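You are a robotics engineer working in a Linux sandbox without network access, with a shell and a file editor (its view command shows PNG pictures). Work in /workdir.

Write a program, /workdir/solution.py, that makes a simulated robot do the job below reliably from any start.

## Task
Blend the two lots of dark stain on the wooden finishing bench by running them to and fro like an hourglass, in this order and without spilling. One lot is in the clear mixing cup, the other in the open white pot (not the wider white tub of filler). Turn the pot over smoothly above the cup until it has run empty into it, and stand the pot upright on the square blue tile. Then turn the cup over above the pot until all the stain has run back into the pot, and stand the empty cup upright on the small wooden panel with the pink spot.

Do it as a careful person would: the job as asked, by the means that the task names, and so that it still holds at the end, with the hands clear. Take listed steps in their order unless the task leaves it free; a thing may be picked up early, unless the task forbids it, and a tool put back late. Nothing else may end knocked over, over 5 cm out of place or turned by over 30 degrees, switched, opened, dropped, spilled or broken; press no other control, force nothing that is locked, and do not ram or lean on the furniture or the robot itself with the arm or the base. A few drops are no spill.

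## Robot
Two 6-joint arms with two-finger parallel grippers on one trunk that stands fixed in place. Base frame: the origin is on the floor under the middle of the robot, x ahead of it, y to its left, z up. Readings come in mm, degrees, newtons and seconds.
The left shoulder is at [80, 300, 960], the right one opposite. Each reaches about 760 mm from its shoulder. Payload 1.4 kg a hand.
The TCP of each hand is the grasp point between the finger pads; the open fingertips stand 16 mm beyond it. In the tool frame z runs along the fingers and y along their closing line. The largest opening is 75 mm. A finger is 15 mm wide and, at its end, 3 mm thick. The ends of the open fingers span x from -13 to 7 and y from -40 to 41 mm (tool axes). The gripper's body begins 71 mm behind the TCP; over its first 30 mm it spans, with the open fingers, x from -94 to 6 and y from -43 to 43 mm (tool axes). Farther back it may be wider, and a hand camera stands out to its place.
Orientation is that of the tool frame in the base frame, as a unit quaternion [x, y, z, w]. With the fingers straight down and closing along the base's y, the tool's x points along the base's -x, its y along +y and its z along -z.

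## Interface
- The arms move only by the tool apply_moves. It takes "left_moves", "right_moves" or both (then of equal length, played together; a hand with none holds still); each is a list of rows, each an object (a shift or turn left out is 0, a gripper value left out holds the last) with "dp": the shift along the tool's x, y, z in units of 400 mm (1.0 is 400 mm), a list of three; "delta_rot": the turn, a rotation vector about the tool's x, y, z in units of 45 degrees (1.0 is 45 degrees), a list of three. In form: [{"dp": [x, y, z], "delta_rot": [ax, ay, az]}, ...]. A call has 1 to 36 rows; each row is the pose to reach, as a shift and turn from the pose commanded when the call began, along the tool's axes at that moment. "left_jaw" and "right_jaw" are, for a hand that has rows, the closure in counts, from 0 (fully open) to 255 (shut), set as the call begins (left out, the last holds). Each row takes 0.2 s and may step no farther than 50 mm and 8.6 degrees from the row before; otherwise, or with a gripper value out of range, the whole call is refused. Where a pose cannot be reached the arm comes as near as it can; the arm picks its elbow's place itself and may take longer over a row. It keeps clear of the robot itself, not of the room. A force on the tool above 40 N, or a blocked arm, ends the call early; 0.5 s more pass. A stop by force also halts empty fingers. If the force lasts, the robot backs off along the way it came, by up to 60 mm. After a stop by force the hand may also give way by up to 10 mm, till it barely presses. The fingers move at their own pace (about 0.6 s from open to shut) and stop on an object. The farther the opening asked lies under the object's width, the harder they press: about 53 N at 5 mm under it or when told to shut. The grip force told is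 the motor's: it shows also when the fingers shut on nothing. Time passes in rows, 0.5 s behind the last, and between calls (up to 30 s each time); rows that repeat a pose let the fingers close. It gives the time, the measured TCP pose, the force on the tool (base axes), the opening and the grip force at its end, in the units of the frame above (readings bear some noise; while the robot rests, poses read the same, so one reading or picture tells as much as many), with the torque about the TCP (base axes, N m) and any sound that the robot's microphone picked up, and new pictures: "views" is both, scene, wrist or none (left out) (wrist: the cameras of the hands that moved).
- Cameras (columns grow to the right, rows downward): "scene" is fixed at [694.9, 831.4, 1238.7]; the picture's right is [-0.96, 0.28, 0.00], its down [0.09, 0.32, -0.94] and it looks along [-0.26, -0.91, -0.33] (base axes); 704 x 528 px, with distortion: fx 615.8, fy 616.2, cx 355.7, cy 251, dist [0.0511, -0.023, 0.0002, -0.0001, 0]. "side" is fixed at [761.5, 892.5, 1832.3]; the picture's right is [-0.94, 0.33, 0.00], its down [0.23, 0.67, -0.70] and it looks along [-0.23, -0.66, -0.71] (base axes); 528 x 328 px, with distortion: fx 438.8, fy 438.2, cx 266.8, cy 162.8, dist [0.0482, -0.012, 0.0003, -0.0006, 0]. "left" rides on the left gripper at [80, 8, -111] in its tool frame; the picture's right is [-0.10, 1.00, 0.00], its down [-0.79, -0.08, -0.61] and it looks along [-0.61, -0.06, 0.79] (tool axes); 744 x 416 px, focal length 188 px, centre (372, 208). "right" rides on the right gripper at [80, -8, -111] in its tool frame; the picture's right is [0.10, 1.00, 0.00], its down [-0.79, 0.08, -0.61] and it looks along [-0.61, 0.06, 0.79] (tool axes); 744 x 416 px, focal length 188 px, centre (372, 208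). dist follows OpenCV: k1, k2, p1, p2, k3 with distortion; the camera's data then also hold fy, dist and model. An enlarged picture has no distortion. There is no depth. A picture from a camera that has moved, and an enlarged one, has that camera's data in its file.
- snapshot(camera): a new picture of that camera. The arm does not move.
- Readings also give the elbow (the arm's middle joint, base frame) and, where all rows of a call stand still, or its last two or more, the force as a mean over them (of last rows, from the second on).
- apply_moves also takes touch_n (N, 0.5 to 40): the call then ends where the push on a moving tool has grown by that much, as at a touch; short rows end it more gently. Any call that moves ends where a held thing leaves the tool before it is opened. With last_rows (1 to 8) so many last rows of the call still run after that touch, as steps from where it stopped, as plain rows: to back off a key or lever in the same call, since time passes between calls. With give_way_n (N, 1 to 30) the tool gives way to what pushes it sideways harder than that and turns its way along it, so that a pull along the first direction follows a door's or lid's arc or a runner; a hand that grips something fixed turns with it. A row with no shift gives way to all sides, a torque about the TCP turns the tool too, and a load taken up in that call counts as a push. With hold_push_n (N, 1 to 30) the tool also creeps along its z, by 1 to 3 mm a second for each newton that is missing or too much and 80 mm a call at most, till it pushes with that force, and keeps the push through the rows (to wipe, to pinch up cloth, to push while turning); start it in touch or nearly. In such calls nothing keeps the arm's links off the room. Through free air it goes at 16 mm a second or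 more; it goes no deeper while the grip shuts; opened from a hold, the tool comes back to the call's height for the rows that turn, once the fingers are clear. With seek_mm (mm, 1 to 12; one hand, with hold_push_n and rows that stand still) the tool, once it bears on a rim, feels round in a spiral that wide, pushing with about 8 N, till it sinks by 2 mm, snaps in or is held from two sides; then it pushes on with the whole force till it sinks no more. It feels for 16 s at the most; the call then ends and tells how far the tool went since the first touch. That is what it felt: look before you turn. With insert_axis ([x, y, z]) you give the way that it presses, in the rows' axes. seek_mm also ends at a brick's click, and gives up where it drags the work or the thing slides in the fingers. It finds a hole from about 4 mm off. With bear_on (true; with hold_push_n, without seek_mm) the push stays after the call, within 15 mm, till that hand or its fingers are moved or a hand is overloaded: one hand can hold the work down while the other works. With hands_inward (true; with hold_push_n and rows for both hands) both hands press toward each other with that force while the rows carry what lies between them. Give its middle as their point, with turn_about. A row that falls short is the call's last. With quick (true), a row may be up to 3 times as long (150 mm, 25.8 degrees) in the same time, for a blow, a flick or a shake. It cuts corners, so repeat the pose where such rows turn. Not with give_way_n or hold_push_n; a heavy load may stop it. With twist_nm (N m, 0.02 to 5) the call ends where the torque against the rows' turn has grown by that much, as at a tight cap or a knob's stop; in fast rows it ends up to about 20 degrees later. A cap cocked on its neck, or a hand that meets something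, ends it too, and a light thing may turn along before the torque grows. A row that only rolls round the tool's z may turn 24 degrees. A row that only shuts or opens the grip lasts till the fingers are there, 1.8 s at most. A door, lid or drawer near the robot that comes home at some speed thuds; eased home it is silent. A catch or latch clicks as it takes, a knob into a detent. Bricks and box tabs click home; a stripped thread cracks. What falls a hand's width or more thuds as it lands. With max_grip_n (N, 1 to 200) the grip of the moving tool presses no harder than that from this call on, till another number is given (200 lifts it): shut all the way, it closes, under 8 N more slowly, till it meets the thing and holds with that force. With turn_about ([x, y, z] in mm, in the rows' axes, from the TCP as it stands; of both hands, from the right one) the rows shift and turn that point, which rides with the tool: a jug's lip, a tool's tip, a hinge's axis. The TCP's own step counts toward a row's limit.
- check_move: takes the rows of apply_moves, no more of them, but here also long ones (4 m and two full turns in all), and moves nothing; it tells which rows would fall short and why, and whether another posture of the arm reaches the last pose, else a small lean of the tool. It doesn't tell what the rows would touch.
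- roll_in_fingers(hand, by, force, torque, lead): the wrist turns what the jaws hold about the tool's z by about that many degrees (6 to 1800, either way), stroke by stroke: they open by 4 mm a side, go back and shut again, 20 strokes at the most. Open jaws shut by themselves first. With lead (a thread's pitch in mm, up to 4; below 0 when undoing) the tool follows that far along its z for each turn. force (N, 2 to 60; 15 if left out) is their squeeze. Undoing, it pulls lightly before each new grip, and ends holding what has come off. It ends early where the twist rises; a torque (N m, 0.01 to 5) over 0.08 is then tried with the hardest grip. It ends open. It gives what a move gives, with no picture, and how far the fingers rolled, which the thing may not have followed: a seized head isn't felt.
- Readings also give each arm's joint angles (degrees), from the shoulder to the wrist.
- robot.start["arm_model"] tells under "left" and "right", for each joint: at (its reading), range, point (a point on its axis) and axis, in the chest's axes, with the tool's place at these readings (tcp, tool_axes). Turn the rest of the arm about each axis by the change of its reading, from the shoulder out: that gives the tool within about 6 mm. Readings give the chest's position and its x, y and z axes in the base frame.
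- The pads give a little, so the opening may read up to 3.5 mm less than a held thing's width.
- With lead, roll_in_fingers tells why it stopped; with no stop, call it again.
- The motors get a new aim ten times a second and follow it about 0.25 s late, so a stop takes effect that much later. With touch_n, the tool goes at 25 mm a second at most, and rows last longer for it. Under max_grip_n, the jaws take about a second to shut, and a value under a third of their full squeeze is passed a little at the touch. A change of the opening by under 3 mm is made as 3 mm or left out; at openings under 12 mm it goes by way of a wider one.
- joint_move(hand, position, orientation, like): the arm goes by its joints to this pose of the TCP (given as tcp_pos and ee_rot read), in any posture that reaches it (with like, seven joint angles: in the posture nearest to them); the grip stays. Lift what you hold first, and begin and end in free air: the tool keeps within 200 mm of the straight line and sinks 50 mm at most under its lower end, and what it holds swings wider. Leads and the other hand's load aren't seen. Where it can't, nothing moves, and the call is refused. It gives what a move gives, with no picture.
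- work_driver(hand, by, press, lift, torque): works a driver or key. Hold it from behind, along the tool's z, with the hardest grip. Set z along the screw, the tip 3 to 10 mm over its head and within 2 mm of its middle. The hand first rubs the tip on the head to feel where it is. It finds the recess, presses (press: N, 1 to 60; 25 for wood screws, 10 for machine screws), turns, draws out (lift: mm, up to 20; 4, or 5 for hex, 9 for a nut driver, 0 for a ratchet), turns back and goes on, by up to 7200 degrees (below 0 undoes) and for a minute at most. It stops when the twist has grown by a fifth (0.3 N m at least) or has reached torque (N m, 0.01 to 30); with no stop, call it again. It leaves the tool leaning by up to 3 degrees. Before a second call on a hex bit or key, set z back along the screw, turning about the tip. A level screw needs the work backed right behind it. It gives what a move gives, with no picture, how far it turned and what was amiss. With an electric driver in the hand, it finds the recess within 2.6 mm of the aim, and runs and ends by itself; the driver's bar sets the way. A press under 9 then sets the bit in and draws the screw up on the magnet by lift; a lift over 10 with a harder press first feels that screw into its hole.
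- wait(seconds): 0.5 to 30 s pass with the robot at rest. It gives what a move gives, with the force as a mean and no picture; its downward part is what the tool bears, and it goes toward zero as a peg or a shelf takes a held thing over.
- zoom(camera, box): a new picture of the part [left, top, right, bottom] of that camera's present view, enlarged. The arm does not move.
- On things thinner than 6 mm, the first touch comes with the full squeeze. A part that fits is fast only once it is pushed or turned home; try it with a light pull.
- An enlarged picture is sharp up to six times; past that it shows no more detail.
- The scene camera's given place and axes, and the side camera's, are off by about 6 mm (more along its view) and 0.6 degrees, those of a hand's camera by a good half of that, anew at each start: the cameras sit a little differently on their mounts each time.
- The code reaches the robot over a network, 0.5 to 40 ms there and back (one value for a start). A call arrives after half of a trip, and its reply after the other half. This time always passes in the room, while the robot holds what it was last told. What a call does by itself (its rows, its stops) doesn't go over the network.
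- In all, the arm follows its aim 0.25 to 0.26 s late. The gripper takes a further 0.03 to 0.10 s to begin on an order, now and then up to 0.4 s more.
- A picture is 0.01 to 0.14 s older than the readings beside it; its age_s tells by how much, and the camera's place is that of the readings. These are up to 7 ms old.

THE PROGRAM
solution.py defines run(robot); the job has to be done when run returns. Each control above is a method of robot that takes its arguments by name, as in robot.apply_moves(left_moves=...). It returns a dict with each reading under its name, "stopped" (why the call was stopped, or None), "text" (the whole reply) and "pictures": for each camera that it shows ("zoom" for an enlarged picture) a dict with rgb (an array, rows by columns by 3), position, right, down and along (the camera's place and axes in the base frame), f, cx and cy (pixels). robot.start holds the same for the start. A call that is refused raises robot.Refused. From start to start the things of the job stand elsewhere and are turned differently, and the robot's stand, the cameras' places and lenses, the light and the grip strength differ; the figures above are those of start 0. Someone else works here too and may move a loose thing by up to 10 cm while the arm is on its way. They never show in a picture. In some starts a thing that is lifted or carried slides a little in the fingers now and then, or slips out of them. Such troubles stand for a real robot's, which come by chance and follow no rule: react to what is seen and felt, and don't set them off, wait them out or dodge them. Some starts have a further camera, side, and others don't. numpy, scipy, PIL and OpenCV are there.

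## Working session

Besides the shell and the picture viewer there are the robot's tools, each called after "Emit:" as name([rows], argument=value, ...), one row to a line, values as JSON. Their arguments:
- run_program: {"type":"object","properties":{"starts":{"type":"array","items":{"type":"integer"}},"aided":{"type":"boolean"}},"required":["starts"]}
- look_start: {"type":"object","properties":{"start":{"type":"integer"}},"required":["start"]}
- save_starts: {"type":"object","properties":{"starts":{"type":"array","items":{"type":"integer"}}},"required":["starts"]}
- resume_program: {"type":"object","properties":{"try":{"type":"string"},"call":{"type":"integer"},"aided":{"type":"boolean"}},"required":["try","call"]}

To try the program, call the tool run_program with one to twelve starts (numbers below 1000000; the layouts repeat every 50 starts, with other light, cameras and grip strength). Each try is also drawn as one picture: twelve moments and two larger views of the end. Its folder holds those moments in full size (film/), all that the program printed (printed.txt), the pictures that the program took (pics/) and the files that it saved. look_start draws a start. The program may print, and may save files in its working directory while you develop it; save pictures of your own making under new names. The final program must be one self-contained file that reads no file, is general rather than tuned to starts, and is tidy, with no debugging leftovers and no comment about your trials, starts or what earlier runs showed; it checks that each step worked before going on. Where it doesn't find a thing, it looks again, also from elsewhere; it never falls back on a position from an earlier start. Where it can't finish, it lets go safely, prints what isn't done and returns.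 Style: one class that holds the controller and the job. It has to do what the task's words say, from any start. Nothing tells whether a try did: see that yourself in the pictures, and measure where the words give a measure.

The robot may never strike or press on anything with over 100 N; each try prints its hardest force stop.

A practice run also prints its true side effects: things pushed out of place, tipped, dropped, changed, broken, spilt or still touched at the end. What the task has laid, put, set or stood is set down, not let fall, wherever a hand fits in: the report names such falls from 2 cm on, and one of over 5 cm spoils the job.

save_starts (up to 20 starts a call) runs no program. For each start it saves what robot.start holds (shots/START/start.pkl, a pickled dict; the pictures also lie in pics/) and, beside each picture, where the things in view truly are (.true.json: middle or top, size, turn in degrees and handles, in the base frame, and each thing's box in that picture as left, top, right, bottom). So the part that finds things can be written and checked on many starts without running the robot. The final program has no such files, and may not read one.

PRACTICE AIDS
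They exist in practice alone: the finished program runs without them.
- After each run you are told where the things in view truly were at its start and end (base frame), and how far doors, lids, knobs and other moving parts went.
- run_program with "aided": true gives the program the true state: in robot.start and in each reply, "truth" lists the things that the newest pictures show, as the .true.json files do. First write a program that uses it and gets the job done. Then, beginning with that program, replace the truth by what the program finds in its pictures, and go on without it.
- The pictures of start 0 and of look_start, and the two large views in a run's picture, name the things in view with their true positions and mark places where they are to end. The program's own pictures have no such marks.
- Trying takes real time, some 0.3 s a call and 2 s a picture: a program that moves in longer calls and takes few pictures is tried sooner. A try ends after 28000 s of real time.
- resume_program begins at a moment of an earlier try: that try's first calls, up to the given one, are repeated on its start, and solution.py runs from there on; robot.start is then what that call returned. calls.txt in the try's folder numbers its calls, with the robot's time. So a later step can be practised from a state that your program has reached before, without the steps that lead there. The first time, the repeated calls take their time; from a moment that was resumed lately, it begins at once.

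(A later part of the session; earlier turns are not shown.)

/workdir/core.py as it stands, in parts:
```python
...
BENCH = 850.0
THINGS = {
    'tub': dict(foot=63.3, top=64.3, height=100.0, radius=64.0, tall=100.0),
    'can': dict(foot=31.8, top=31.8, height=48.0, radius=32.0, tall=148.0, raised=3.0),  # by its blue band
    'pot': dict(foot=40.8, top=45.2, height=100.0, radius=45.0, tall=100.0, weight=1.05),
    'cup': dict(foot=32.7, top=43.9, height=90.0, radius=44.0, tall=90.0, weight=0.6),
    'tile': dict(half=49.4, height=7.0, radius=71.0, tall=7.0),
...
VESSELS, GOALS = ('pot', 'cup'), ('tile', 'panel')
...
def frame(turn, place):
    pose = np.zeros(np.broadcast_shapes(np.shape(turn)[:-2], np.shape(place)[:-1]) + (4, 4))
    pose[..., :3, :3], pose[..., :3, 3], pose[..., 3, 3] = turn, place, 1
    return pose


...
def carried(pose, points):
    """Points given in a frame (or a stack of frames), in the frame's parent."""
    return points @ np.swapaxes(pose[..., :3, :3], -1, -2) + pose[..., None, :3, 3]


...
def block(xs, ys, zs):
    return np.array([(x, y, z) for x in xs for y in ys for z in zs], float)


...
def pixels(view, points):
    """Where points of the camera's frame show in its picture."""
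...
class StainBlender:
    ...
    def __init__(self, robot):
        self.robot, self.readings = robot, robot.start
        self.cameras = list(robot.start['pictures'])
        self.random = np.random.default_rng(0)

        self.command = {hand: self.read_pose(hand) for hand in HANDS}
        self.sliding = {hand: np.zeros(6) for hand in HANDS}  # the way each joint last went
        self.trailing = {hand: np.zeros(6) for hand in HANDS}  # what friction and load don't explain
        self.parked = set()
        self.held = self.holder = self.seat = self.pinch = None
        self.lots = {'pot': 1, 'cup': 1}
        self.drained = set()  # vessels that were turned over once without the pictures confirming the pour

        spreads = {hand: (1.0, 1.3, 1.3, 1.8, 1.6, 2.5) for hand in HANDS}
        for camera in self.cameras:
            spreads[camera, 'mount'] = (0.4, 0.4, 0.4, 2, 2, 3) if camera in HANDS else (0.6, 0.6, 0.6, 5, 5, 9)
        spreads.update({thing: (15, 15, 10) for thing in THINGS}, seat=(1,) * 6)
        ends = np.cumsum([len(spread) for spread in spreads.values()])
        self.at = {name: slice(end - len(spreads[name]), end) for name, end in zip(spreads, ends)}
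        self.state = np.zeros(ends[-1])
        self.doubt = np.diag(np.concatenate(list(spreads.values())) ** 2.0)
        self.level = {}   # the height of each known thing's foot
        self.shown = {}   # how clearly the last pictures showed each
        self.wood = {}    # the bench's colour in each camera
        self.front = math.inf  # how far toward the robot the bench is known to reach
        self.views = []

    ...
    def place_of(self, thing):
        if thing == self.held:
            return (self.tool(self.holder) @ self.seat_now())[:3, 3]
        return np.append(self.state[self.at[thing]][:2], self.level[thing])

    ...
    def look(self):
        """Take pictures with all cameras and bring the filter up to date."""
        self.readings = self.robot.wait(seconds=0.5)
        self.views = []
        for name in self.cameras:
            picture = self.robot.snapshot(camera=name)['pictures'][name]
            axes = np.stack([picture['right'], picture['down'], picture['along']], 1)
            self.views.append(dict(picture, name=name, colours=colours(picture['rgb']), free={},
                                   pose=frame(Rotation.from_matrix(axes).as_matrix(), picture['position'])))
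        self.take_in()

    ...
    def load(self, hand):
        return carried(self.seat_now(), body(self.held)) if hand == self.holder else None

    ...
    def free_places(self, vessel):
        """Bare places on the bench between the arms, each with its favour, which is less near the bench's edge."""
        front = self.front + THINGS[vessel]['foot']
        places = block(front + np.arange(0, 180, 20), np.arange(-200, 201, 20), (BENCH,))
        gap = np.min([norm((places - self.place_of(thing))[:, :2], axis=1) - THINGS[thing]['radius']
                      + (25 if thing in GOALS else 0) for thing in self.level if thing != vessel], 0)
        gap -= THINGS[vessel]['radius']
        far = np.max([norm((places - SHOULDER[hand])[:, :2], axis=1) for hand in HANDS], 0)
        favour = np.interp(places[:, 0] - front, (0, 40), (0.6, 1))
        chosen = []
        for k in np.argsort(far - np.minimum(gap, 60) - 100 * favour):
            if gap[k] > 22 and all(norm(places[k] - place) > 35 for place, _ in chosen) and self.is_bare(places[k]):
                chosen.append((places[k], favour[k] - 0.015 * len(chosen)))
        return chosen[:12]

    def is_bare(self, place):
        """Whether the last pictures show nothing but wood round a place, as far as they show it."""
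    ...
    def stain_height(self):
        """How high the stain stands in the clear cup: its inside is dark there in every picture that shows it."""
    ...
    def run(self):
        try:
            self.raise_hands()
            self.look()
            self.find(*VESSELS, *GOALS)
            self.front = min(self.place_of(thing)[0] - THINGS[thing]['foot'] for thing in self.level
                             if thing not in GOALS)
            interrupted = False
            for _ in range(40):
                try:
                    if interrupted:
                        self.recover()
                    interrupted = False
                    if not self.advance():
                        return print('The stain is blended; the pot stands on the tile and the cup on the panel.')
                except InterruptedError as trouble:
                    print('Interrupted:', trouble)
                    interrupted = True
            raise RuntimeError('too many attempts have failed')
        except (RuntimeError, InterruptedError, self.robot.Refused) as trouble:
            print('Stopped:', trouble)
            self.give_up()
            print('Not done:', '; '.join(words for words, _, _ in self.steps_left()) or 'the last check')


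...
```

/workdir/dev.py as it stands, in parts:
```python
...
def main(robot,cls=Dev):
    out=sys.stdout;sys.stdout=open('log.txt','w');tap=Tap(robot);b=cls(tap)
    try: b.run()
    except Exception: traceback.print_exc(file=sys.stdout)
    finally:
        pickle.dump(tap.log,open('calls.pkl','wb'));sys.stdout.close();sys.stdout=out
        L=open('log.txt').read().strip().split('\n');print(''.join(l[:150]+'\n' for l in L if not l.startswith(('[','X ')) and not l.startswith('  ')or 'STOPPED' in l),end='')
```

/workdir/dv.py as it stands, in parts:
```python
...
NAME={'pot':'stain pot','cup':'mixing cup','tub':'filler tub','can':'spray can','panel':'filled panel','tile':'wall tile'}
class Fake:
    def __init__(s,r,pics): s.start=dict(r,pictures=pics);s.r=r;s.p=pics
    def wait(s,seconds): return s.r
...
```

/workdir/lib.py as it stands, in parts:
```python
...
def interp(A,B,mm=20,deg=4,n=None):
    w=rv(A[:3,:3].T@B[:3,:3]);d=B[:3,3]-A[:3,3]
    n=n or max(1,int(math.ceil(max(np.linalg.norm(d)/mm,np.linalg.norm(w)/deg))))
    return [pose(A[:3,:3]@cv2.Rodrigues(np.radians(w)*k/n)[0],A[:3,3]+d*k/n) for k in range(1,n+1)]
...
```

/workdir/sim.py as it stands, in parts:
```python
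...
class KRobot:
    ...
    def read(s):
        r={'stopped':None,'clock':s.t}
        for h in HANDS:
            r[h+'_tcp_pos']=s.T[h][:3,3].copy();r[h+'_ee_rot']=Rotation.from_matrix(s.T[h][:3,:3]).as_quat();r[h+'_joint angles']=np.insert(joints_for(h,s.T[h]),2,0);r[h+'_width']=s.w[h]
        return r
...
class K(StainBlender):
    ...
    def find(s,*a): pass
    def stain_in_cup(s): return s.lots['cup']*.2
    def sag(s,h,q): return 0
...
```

```bash
cd /workdir && ls shots/0 shots/0/pics; python3 - <<'E'
from dv import *
L=pickle.load(open('layouts.pkl','rb'))
for i,l in enumerate(L):
    T={t['name']:t for t in l}
    print(i,*['%s %d,%d'%(k,*T[n]['centre'][:2]) for k,n in NAME.items() if n in T])
E
```

```text
shots/0:
pics
start.pkl

shots/0/pics:
000_left.json
000_left.png
000_left.true.json
000_right.json
000_right.png
000_right.true.json
000_scene.json
000_scene.png
000_scene.true.json
000_side.json
000_side.png
000_side.true.json
0 pot 540,-26 cup 542,119 tub 521,450 can 560,-330 panel 561,290 tile 586,-201
1 pot 644,-42 cup 590,121 tub 560,415 can 560,-330 panel 557,255 tile 617,-198
2 pot 714,69 cup 599,169 tub 610,485 can 610,-330 panel 650,325 tile 565,-100
3 pot 577,-39 cup 555,95 tub 560,432 can 560,-380 panel 546,268 tile 548,-200
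4 pot 591,-4 cup 612,133 tub 611,450 can 560,-330 panel 625,276 tile 627,-174
5 pot 585,-34 cup 655,146 tub 604,450 can 560,-330 panel 644,290 tile 615,-219
6 pot 579,-90 cup 530,102 tub 560,427 can 560,-380 panel 555,262 tile 565,-246
7 pot 521,-29 cup 615,108 tub 515,450 can 560,-330 panel 520,284 tile 518,-213
8 pot 659,12 cup 553,131 tub 560,465 can 560,-280 panel 568,296 tile 593,-137
9 pot 677,-22 cup 578,105 tub 642,450 can 610,-330 panel 682,290 tile 631,-206
10 pot 519,63 cup 650,180 tub 560,511 can 560,-330 panel 549,339 tile 522,-215
11 pot 528,-39 cup 629,112 tub 560,453 can 560,-280 panel 585,254 tile 664,-182
12 pot 613,-2 cup 680,119 tub 610,419 can 610,-380 panel 650,259 tile 690,-246
13 pot 620,17 cup 542,137 tub 560,435 can 560,-380 panel 600,275 tile 571,-142
14 pot 527,16 cup 579,159 tub 560,494 can 560,-330 panel 549,332 tile 601,-113
15 pot 592,7 cup 531,155 tub 560,464 can 560,-280 panel 564,312 tile 632,-162
16 pot 613,45 cup 684,170 tub 610,483 can 610,-330 panel 624,308 tile 682,-120
17 pot 616,-102 cup 624,35 tub 560,347 can 560,-380 panel 539,171 tile 558,-262
18 pot 610,-15 cup 570,121 tub 516,500 can 560,-280 panel 552,302 tile 521,-161
19 pot 570,14 cup 702,86 tub 610,435 can 610,-380 panel 628,278 tile 600,-221
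20 pot 613,-22 cup 578,115 tub 560,444 can 560,-380 panel 572,286 tile 526,-255
21 pot 625,-68 cup 564,67 tub 560,429 can 560,-380 panel 548,243 tile 558,-203
22 pot 583,-11 cup 588,134 tub 560,478 can 560,-330 panel 557,307 tile 649,-160
23 pot 627,-45 cup 529,81 tub 535,450 can 560,-330 panel 528,251 tile 535,-181
24 pot 706,-81 cup 651,38 tub 610,373 can 610,-380 panel 609,202 tile 646,-242
25 pot 565,35 cup 698,92 tub 593,450 can 560,-330 panel 563,260 tile 668,-102
26 pot 700,-60 cup 691,131 tub 610,477 can 610,-330 panel 583,319 tile 582,-147
27 pot 602,31 cup 533,202 tub 560,539 can 560,-280 panel 600,379 tile 579,-175
28 pot 589,-61 cup 743,144 tub 641,400 can 610,-380 panel 582,186 tile 715,-208
29 pot 612,14 cup 747,20 tub 647,450 can 610,-330 panel 671,264 tile 581,-220
30 pot 666,-55 cup 573,82 tub 569,400 can 610,-380 panel 609,240 tile 563,-235
31 pot 635,-61 cup 635,82 tub 560,398 can 560,-330 panel 595,218 tile 630,-205
32 pot 577,-35 cup 517,131 tub 526,450 can 560,-330 panel 566,290 tile 575,-207
33 pot 577,-70 cup 551,103 tub 588,400 can 560,-380 panel 560,229 tile 594,-237
34 pot 593,12 cup 571,144 tub 590,450 can 560,-330 panel 569,280 tile 575,-155
35 pot 597,-5 cup 614,105 tub 560,462 can 560,-280 panel 556,298 tile 611,-151
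36 pot 685,35 cup 646,173 tub 575,500 can 610,-280 panel 585,320 tile 578,-158
37 pot 590,85 cup 630,203 tub 560,503 can 560,-330 panel 600,343 tile 526,-154
38 pot 673,45 cup 540,155 tub 560,485 can 560,-330 panel 556,298 tile 627,-125
39 pot 554,-33 cup 645,74 tub 560,397 can 560,-330 panel 571,223 tile 573,-205
40 pot 588,-53 cup 559,80 tub 560,397 can 560,-330 panel 600,237 tile 562,-230
41 pot 602,-16 cup 630,102 tub 560,402 can 560,-330 panel 540,235 tile 639,-162
42 pot 551,-16 cup 588,100 tub 560,402 can 560,-330 panel 600,242 tile 554,-218
43 pot 643,-2 cup 605,118 tub 531,450 can 560,-330 panel 542,260 tile 625,-131
44 pot 526,-27 cup 635,125 tub 526,450 can 560,-330 panel 566,290 tile 541,-169
45 pot 584,17 cup 613,142 tub 520,500 can 560,-280 panel 554,324 tile 578,-132
46 pot 661,18 cup 647,172 tub 560,506 can 560,-330 panel 556,332 tile 550,-139
47 pot 578,-56 cup 606,63 tub 523,400 can 560,-380 panel 563,240 tile 583,-226
48 pot 621,-87 cup 718,103 tub 610,427 can 610,-380 panel 650,267 tile 660,-227
49 pot 605,-110 cup 618,58 tub 560,394 can 560,-330 panel 600,234 tile 600,-236
```

```bash
cd /workdir && python3 - <<'E'
from dv import *
ims=[]
for i in (0,7,2,29,1,45):
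    st=pickle.load(open('shots/%d/start.pkl'%i,'rb'));v=dict(st['pictures']['scene'])
    P=frame(np.stack([v['right'],v['down'],v['along']],1),v['position'])
    im=v['rgb'][...,::-1].copy()
    for x,c in ((420,(255,0,0)),(460,(0,255,0)),(510,(0,0,255))):
        w=pixels(v,carried(inv(P),block((x,),range(-400,500,25),(850,))))
        for p in w: cv2.circle(im,tuple(int(a) for a in p),1,c,-1)
    cv2.putText(im,str(i),(10,30),0,1,(0,255,255),2);ims.append(im)
cv2.imwrite('v/edge.png',np.vstack([np.hstack(ims[:3]),np.hstack(ims[3:])]))
E
```

```text
(no output)
```

View /workdir/v/edge.png

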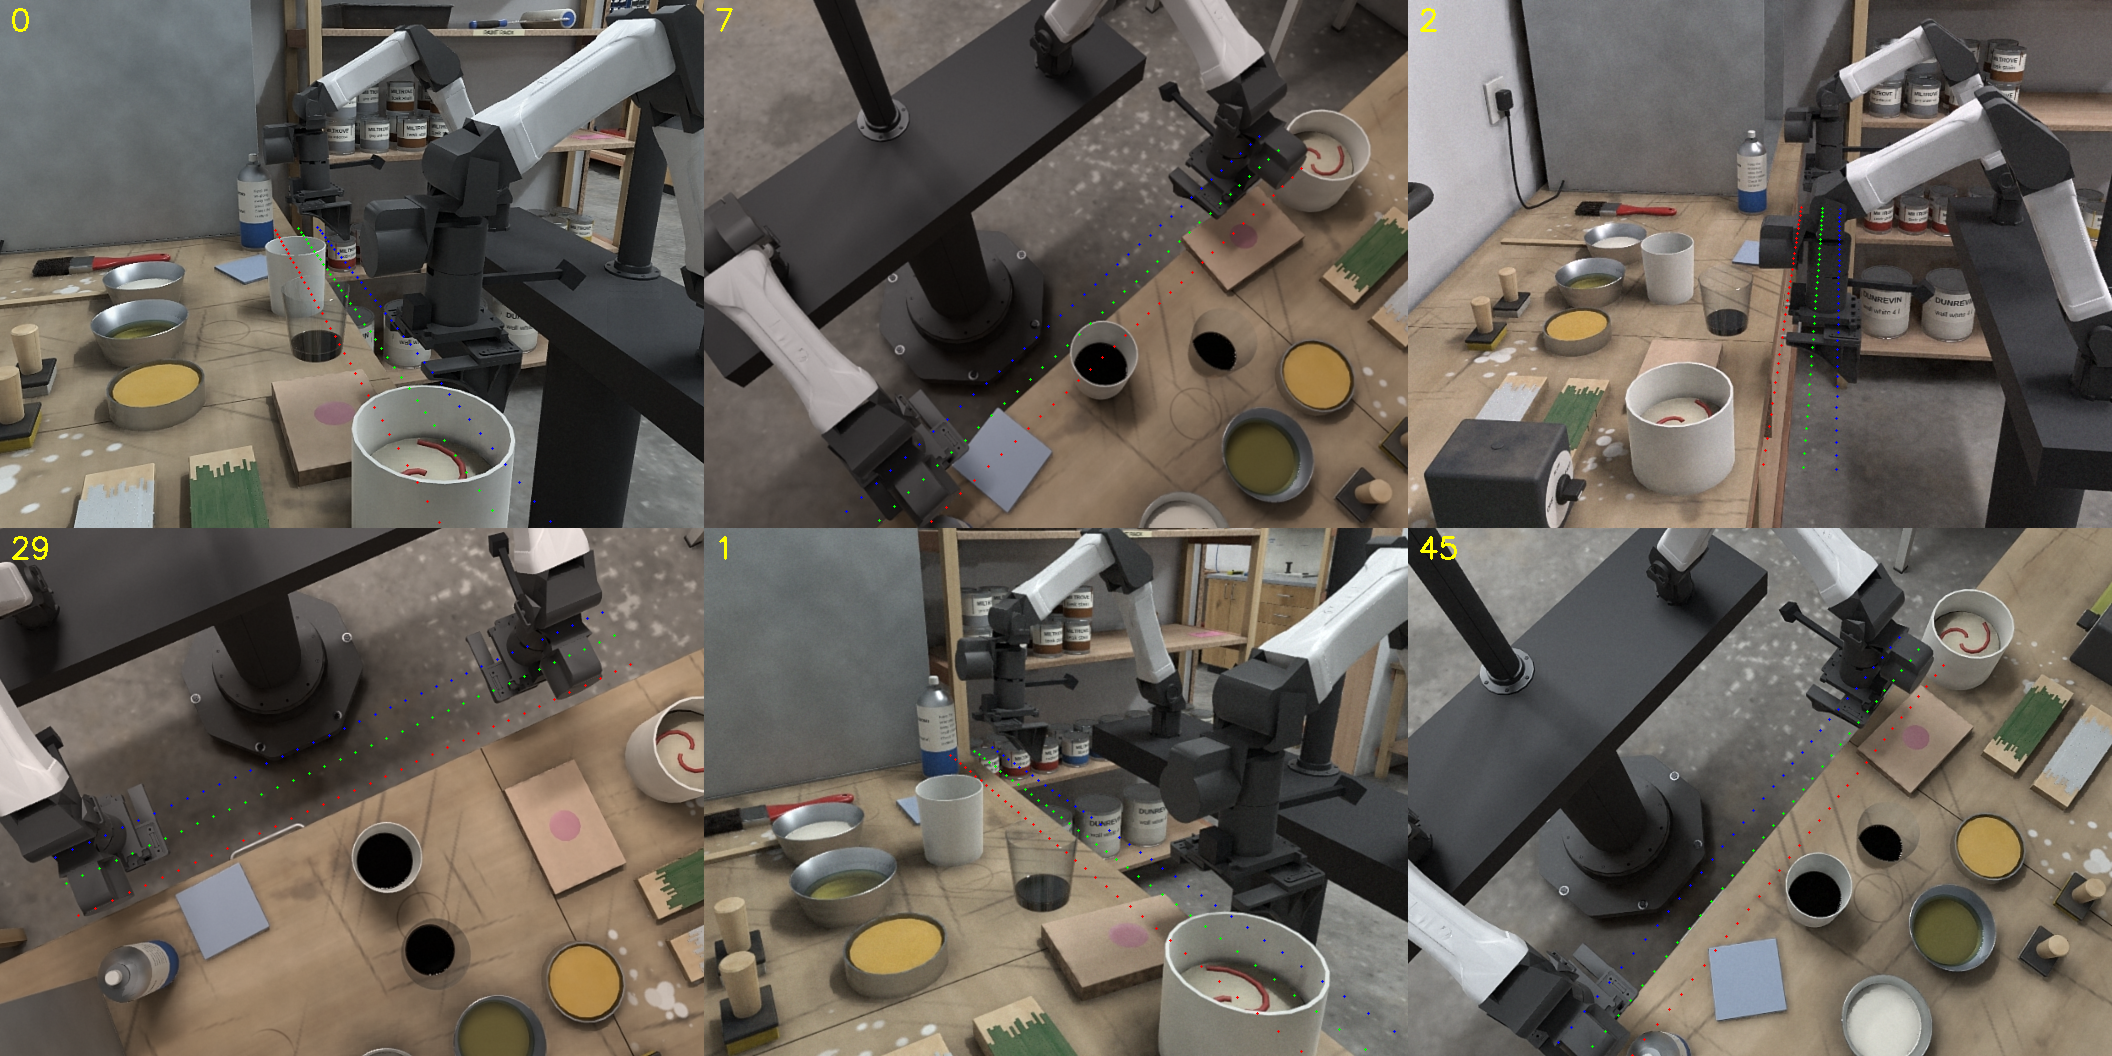

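```bash
cd /workdir && python3 - <<'E'
s=open('core.py').read()
def rep(a,b,n=1):
    global s
    assert s.count(a)==n,(s.count(a),a)
    s=s.replace(a,b)
rep('''        front = self.front + THINGS[vessel]['foot']
        places = block(front + np.arange(0, 180, 20), np.arange(-200, 201, 20), (BENCH,))
''','''        places = block(self.front + np.arange(0, 160, 20), np.arange(-200, 201, 20), (BENCH,))
''')
rep('''        favour = np.interp(places[:, 0] - front, (0, 40), (0.6, 1))
        chosen = []
        for k in np.argsort(far - np.minimum(gap, 60) - 100 * favour):
            if gap[k] > 22 and all(norm(places[k] - place) > 35 for place, _ in chosen) and self.is_bare(places[k]):
                chosen.append((places[k], favour[k] - 0.015 * len(chosen)))
        return chosen[:12]
''','''        chosen = []
        for k in np.argsort(far - np.minimum(gap, 60)):
            if gap[k] > 22 and all(norm(places[k] - place) > 35 for place, _ in chosen) and self.is_bare(places[k]):
                chosen.append((places[k], (1 if self.is_bare(places[k] - 45 * X) else 0.6) - 0.015 * len(chosen)))
        return chosen[:12]
''')
rep('''            self.front = min(self.place_of(thing)[0] - THINGS[thing]['foot'] for thing in self.level
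                             if thing not in GOALS)
''','''            self.front = min(self.place_of(thing)[0] for thing in self.level if thing not in GOALS)
''')
rep("self.front = math.inf  # how far toward the robot the bench is known to reach","self.front = None  # the least x at which something stood at the start")
open('core.py','w').write(s)
s=open('sim.py').read()
s=s.replace("def stain_in_cup(s): return s.lots['cup']*.2","def stain_height(s):\n        s.sh=getattr(s,'sh',0)+10;return 0 if s.held=='cup' else s.sh")
open('sim.py','w').write(s)
E
nproc; for k in 0 1 2 3; do (OMP_NUM_THREADS=1 python3 sim.py $(seq $k 4 49) > sim$k.txt 2>&1 &) ; done; sleep 240; cat sim?.txt | sort -n
```

```text
2
0 14s/170s R:pot+1/26(1.0) pour114(0.6) >tile(1.0) R:cup+1/20(1.0) pour126(0.5) >521,0(1.0) L:cup-1/44(1.0) >panel(1.0) 
1 4s/166s R:pot+1/26(1.0) pour110(0.5) >tile(1.0) R:cup-1/32(0.9) pour114(0.7) >560,0(1.0) L:cup-1/44(1.0) >panel(1.0) 
2 42s/229s L:pot-1/26(0.8) >599,20(1.0) L:cup-1/15(0.7) >679,-60(0.4) R:pot+1/26(1.0) pour110(0.7) >tile(1.0) R:cup-1/26(0.5) pour126(1.0) >599,80(1.0) L:cup-1/44(1.0) >panel(1.0) 
3 3s/163s R:pot-1/26(1.0) pour114(0.8) >tile(1.0) R:cup+1/32(1.0) pour114(0.8) >555,0(1.0) L:cup+1/44(1.0) >panel(1.0) 
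4 29s/194s L:cup+1/44(1.0) >560,120(1.0) R:pot-1/26(1.0) pour110(0.6) >tile(1.0) R:cup-1/32(1.0) pour118(0.9) >560,0(1.0) L:cup+1/44(1.0) >panel(1.0) 
5 47s/203s L:cup+1/38(1.0) >560,80(1.0) R:pot+1/26(0.9) pour118(0.9) >tile(1.0) R:cup-1/38(1.0) pour114(0.3) >560,0(1.0) L:cup-1/44(1.0) >panel(1.0) 
6 4s/171s R:pot+1/26(1.0) pour110(0.7) >tile(1.0) R:cup+1/26(1.0) pour118(0.8) >530,0(1.0) L:cup-1/44(1.0) >panel(1.0) 
7 32s/202s L:cup+1/44(1.0) >515,100(1.0) R:pot-1/26(1.0) pour114(0.8) >tile(0.9) R:cup+1/32(1.0) pour118(0.8) >515,0(1.0) L:cup-1/44(1.0) >panel(1.0) 
8 3s/165s R:pot-1/26(1.0) pour110(0.6) >tile(0.9) R:cup-1/38(0.8) pour114(0.6) >553,40(1.0) L:cup+1/44(1.0) >panel(1.0) 
9 16s/170s R:pot+1/26(1.0) pour110(0.7) >tile(1.0) R:cup+1/20(1.0) pour106^(0.2) >578,0(1.0) L:cup-1/38(1.0) >panel(1.0) 
10 24s/202s L:cup-1/44(1.0) >519,-60(1.0) R:pot+1/38(1.0) pour114(0.8) >tile(1.0) R:cup+1/26(1.0) pour118(0.9) >519,0(1.0) L:cup+1/44(1.0) >panel(1.0) 
11 34s/197s L:cup+1/44(1.0) >528,100(1.0) R:pot+1/26(1.0) pour110(0.7) >tile(1.0) R:cup-1/32(1.0) pour114(0.4) >528,0(1.0) L:cup+1/44(1.0) >panel(1.0) 
12 41s/204s L:cup-1/26(0.9) >610,-140(0.8) R:pot-1/32(0.9) pour118(0.9) >tile(0.9) R:cup-1/32(0.9) pour118(0.3) >610,0(1.0) L:cup-1/38(1.0) >panel(1.0) 
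13 4s/162s R:pot-1/26(1.0) pour110(0.6) >tile(1.0) R:cup-1/38(0.9) pour118(0.9) >542,40(1.0) L:cup-1/44(1.0) >panel(1.0) 
14 40s/203s L:cup+1/26(1.0) >527,-200(1.0) R:pot+1/26(1.0) pour110(0.7) >tile(1.0) R:cup-1/32(1.0) pour122(0.9) >527,20(1.0) L:cup+1/44(1.0) >panel(1.0) 
15 35s/199s L:cup+1/44(1.0) >531,100(1.0) R:pot-1/26(1.0) pour114(0.8) >tile(0.8) R:cup-1/32(1.0) pour118(0.7) >531,0(1.0) L:cup-1/44(1.0) >panel(1.0) 
16 50s/195s L:cup+1/38(1.0) >610,160(1.0) R:pot-1/15(1.0) pour114(0.5) >tile(1.0) R:cup-1/20(0.9) pour118(0.9) >610,60(1.0) L:cup+1/44(1.0) >panel(1.0) 
17 3s/136s R:pot+1/26(1.0) pour110(0.7) >tile(1.0) R:cup+1/26(1.0) pour118(0.9) >panel(1.0) 
18 3s/167s R:pot-1/20(1.0) pour114(0.8) >tile(0.9) R:cup+1/26(1.0) pour118(0.9) >516,0(1.0) L:cup+1/44(1.0) >panel(1.0) 
19 31s/206s L:cup-1/26(0.8) >570,-100(0.9) R:pot+1/38(0.9) pour114(0.8) >tile(0.8) R:cup+1/26(1.0) pour122(0.9) >570,0(1.0) L:cup-1/44(1.0) >panel(1.0) 
20 3s/169s R:pot+1/26(1.0) pour114(0.5) >tile(1.0) R:cup+1/32(1.0) pour118(0.8) >560,0(1.0) L:cup-1/44(1.0) >panel(1.0) 
21 4s/164s R:pot+1/26(1.0) pour118(0.9) >tile(1.0) R:cup-1/38(1.0) pour114(0.8) >560,0(1.0) L:cup+1/44(1.0) >panel(1.0) 
22 35s/194s L:cup+1/44(1.0) >560,120(1.0) R:pot-1/26(1.0) pour110(0.6) >tile(1.0) R:cup-1/32(1.0) pour118(0.8) >560,0(1.0) L:cup+1/44(1.0) >panel(1.0) 
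23 4s/167s R:pot+1/26(1.0) pour114(0.8) >tile(1.0) R:cup+1/26(1.0) pour118(0.9) >529,0(1.0) L:cup+1/44(1.0) >panel(1.0) 
24 19s/200s L:cup+1/38(1.0) >610,20(1.0) R:pot+1/26(0.8) pour114(0.8) >tile(1.0) R:cup-1/26(1.0) pour118(0.6) >610,0(1.0) L:cup-1/38(1.0) >panel(1.0) 
25 33s/201s L:cup+1/26(1.0) >560,-180(1.0) R:pot-1/32(1.0) pour114(0.6) >tile(0.7) R:cup-1/26(1.0) pour114(0.8) >560,0(1.0) L:cup+1/44(1.0) >panel(1.0) 
26 29s/195s L:cup+1/32(1.0) >610,20(1.0) R:pot-1/26(0.9) pour114(0.8) >tile(1.0) R:cup-1/32(0.9) pour118(0.8) >610,40(1.0) L:cup+1/44(1.0) >panel(1.0) 
27 52s/205s L:cup-1/44(1.0) >533,-60(1.0) R:pot+1/26(0.5) pour114(0.8) >tile(0.6) R:cup+1/20(1.0) pour106^(0.2) >533,0(1.0) L:cup-1/44(1.0) >panel(1.0) 
28 29s/175s L:cup-1/26(0.8) >589,-180(0.5) R:pot+1/26(1.0) pour114(0.8) >tile(0.6) R:cup-1/26(1.0) pour114(0.8) >panel(0.3) 
29 48s/232s L:cup+1/15(0.3) >610,140(0.7) L:cup-1/32(0.9) >610,-100(0.7) R:pot+1/26(0.8) pour114(0.6) >tile(0.9) R:cup+1/26(1.0) pour122(0.9) >610,0(1.0) L:cup+1/38(1.0) >panel(1.0) 
30 3s/163s R:pot-1/26(1.0) pour114(0.8) >tile(1.0) R:cup+1/32(1.0) pour114(0.8) >569,0(1.0) L:cup-1/44(1.0) >panel(1.0) 
31 23s/197s L:cup+1/38(1.0) >560,40(1.0) R:pot-1/32(1.0) pour114(0.8) >tile(0.9) R:cup-1/38(1.0) pour114(0.4) >560,0(1.0) L:cup+1/44(1.0) >panel(1.0) 
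32 13s/175s R:pot-1/26(1.0) pour110(0.6) >tile(0.8) R:cup+1/20(1.0) pour122(0.8) >517,0(1.0) L:cup-1/44(1.0) >panel(1.0) 
33 4s/165s R:pot+1/26(1.0) pour110(0.7) >tile(1.0) R:cup-1/32(1.0) pour118(0.6) >551,0(1.0) L:cup+1/44(1.0) >panel(1.0) 
34 26s/191s L:cup+1/44(1.0) >560,120(1.0) R:pot-1/26(1.0) pour110(0.6) >tile(1.0) R:cup-1/38(0.9) pour114(0.8) >560,40(1.0) L:cup+1/44(1.0) >panel(1.0) 
36 24s/197s L:cup+1/44(1.0) >575,100(1.0) R:pot-1/20(0.9) pour114(0.8) >tile(0.9) R:cup+1/26(1.0) pour118(0.8) >575,0(1.0) L:cup+1/44(1.0) >panel(1.0) 
37 23s/201s L:cup-1/44(0.7) >560,-40(1.0) R:pot+1/32(0.9) pour118(0.9) >tile(1.0) R:cup+1/32(1.0) pour114(0.8) >560,0(1.0) L:cup-1/44(1.0) >panel(1.0) 
38 19s/193s L:cup+1/44(1.0) >540,80(1.0) R:pot-1/26(0.6) pour114(0.8) >tile(1.0) R:cup-1/32(1.0) pour118(0.9) >540,0(1.0) L:cup+1/44(1.0) >panel(1.0) 
40 3s/169s R:pot+1/26(0.9) pour118(0.9) >tile(0.9) R:cup+1/20(1.0) pour122(0.9) >559,0(1.0) L:cup-1/44(1.0) >panel(1.0) 
41 26s/192s L:cup+1/44(1.0) >580,100(1.0) R:pot-1/26(1.0) pour110(0.7) >tile(1.0) R:cup-1/32(1.0) pour118(0.9) >560,0(1.0) L:cup+1/44(1.0) >panel(1.0) 
42 3s/168s R:pot+1/26(1.0) pour110(0.7) >tile(1.0) R:cup+1/26(1.0) pour118(0.9) >551,0(1.0) L:cup-1/44(1.0) >panel(1.0) 
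```

```bash
cd /workdir && sleep 60; cat sim?.txt | sort -n | awk '$1==35||$1==39||$1>=43'; cat > solution.py <<'E'
import sys; sys.path.insert(0,'/workdir')
import dev
def run(robot): dev.main(robot)
E
cp core.py core_v3.py
```

```text
35 40s/198s L:cup+1/44(1.0) >560,120(1.0) R:pot-1/26(1.0) pour110(0.6) >tile(0.8) R:cup-1/38(0.9) pour114(0.6) >560,0(1.0) L:cup+1/44(1.0) >panel(1.0) 
39 14s/170s L:cup+1/38(1.0) >554,80(1.0) R:pot+1/26(0.9) pour118(0.9) >tile(1.0) R:cup+1/20(1.0) pour122(0.9) >panel(0.4) 
43 10s/192s L:cup+1/44(1.0) >531,40(1.0) R:pot-1/32(0.7) pour114(0.8) >tile(1.0) R:cup-1/32(1.0) pour118(0.9) >531,0(1.0) L:cup+1/44(1.0) >panel(1.0) 
44 30s/193s L:cup+1/44(1.0) >566,100(1.0) R:pot+1/26(1.0) pour110(0.7) >tile(1.0) R:cup-1/32(1.0) pour114(0.8) >526,40(1.0) L:cup-1/44(1.0) >panel(1.0) 
45 32s/198s L:cup+1/44(1.0) >520,140(1.0) R:pot-1/20(1.0) pour114(0.8) >tile(1.0) R:cup-1/32(1.0) pour118(0.7) >520,40(1.0) L:cup+1/44(1.0) >panel(1.0) 
46 26s/193s L:cup+1/44(1.0) >560,80(1.0) R:pot-1/26(0.8) pour114(0.8) >tile(1.0) R:cup-1/38(1.0) pour114(0.8) >560,60(1.0) L:cup+1/44(1.0) >panel(1.0) 
47 2s/163s R:pot+1/26(1.0) pour110(0.7) >tile(1.0) R:cup-1/32(1.0) pour118(0.6) >523,0(1.0) L:cup-1/44(1.0) >panel(1.0) 
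48 15s/200s L:cup+1/26(1.0) >610,60(1.0) R:pot+1/26(1.0) pour110(0.7) >tile(1.0) R:cup-1/26(1.0) pour118(0.7) >610,0(1.0) L:cup-1/38(1.0) >panel(1.0) 
49 15s/167s R:pot+1/26(1.0) pour110(0.7) >tile(1.0) R:cup+1/20(1.0) pour106^(0.1) >560,0(1.0) L:cup-1/44(1.0) >panel(1.0) 
```

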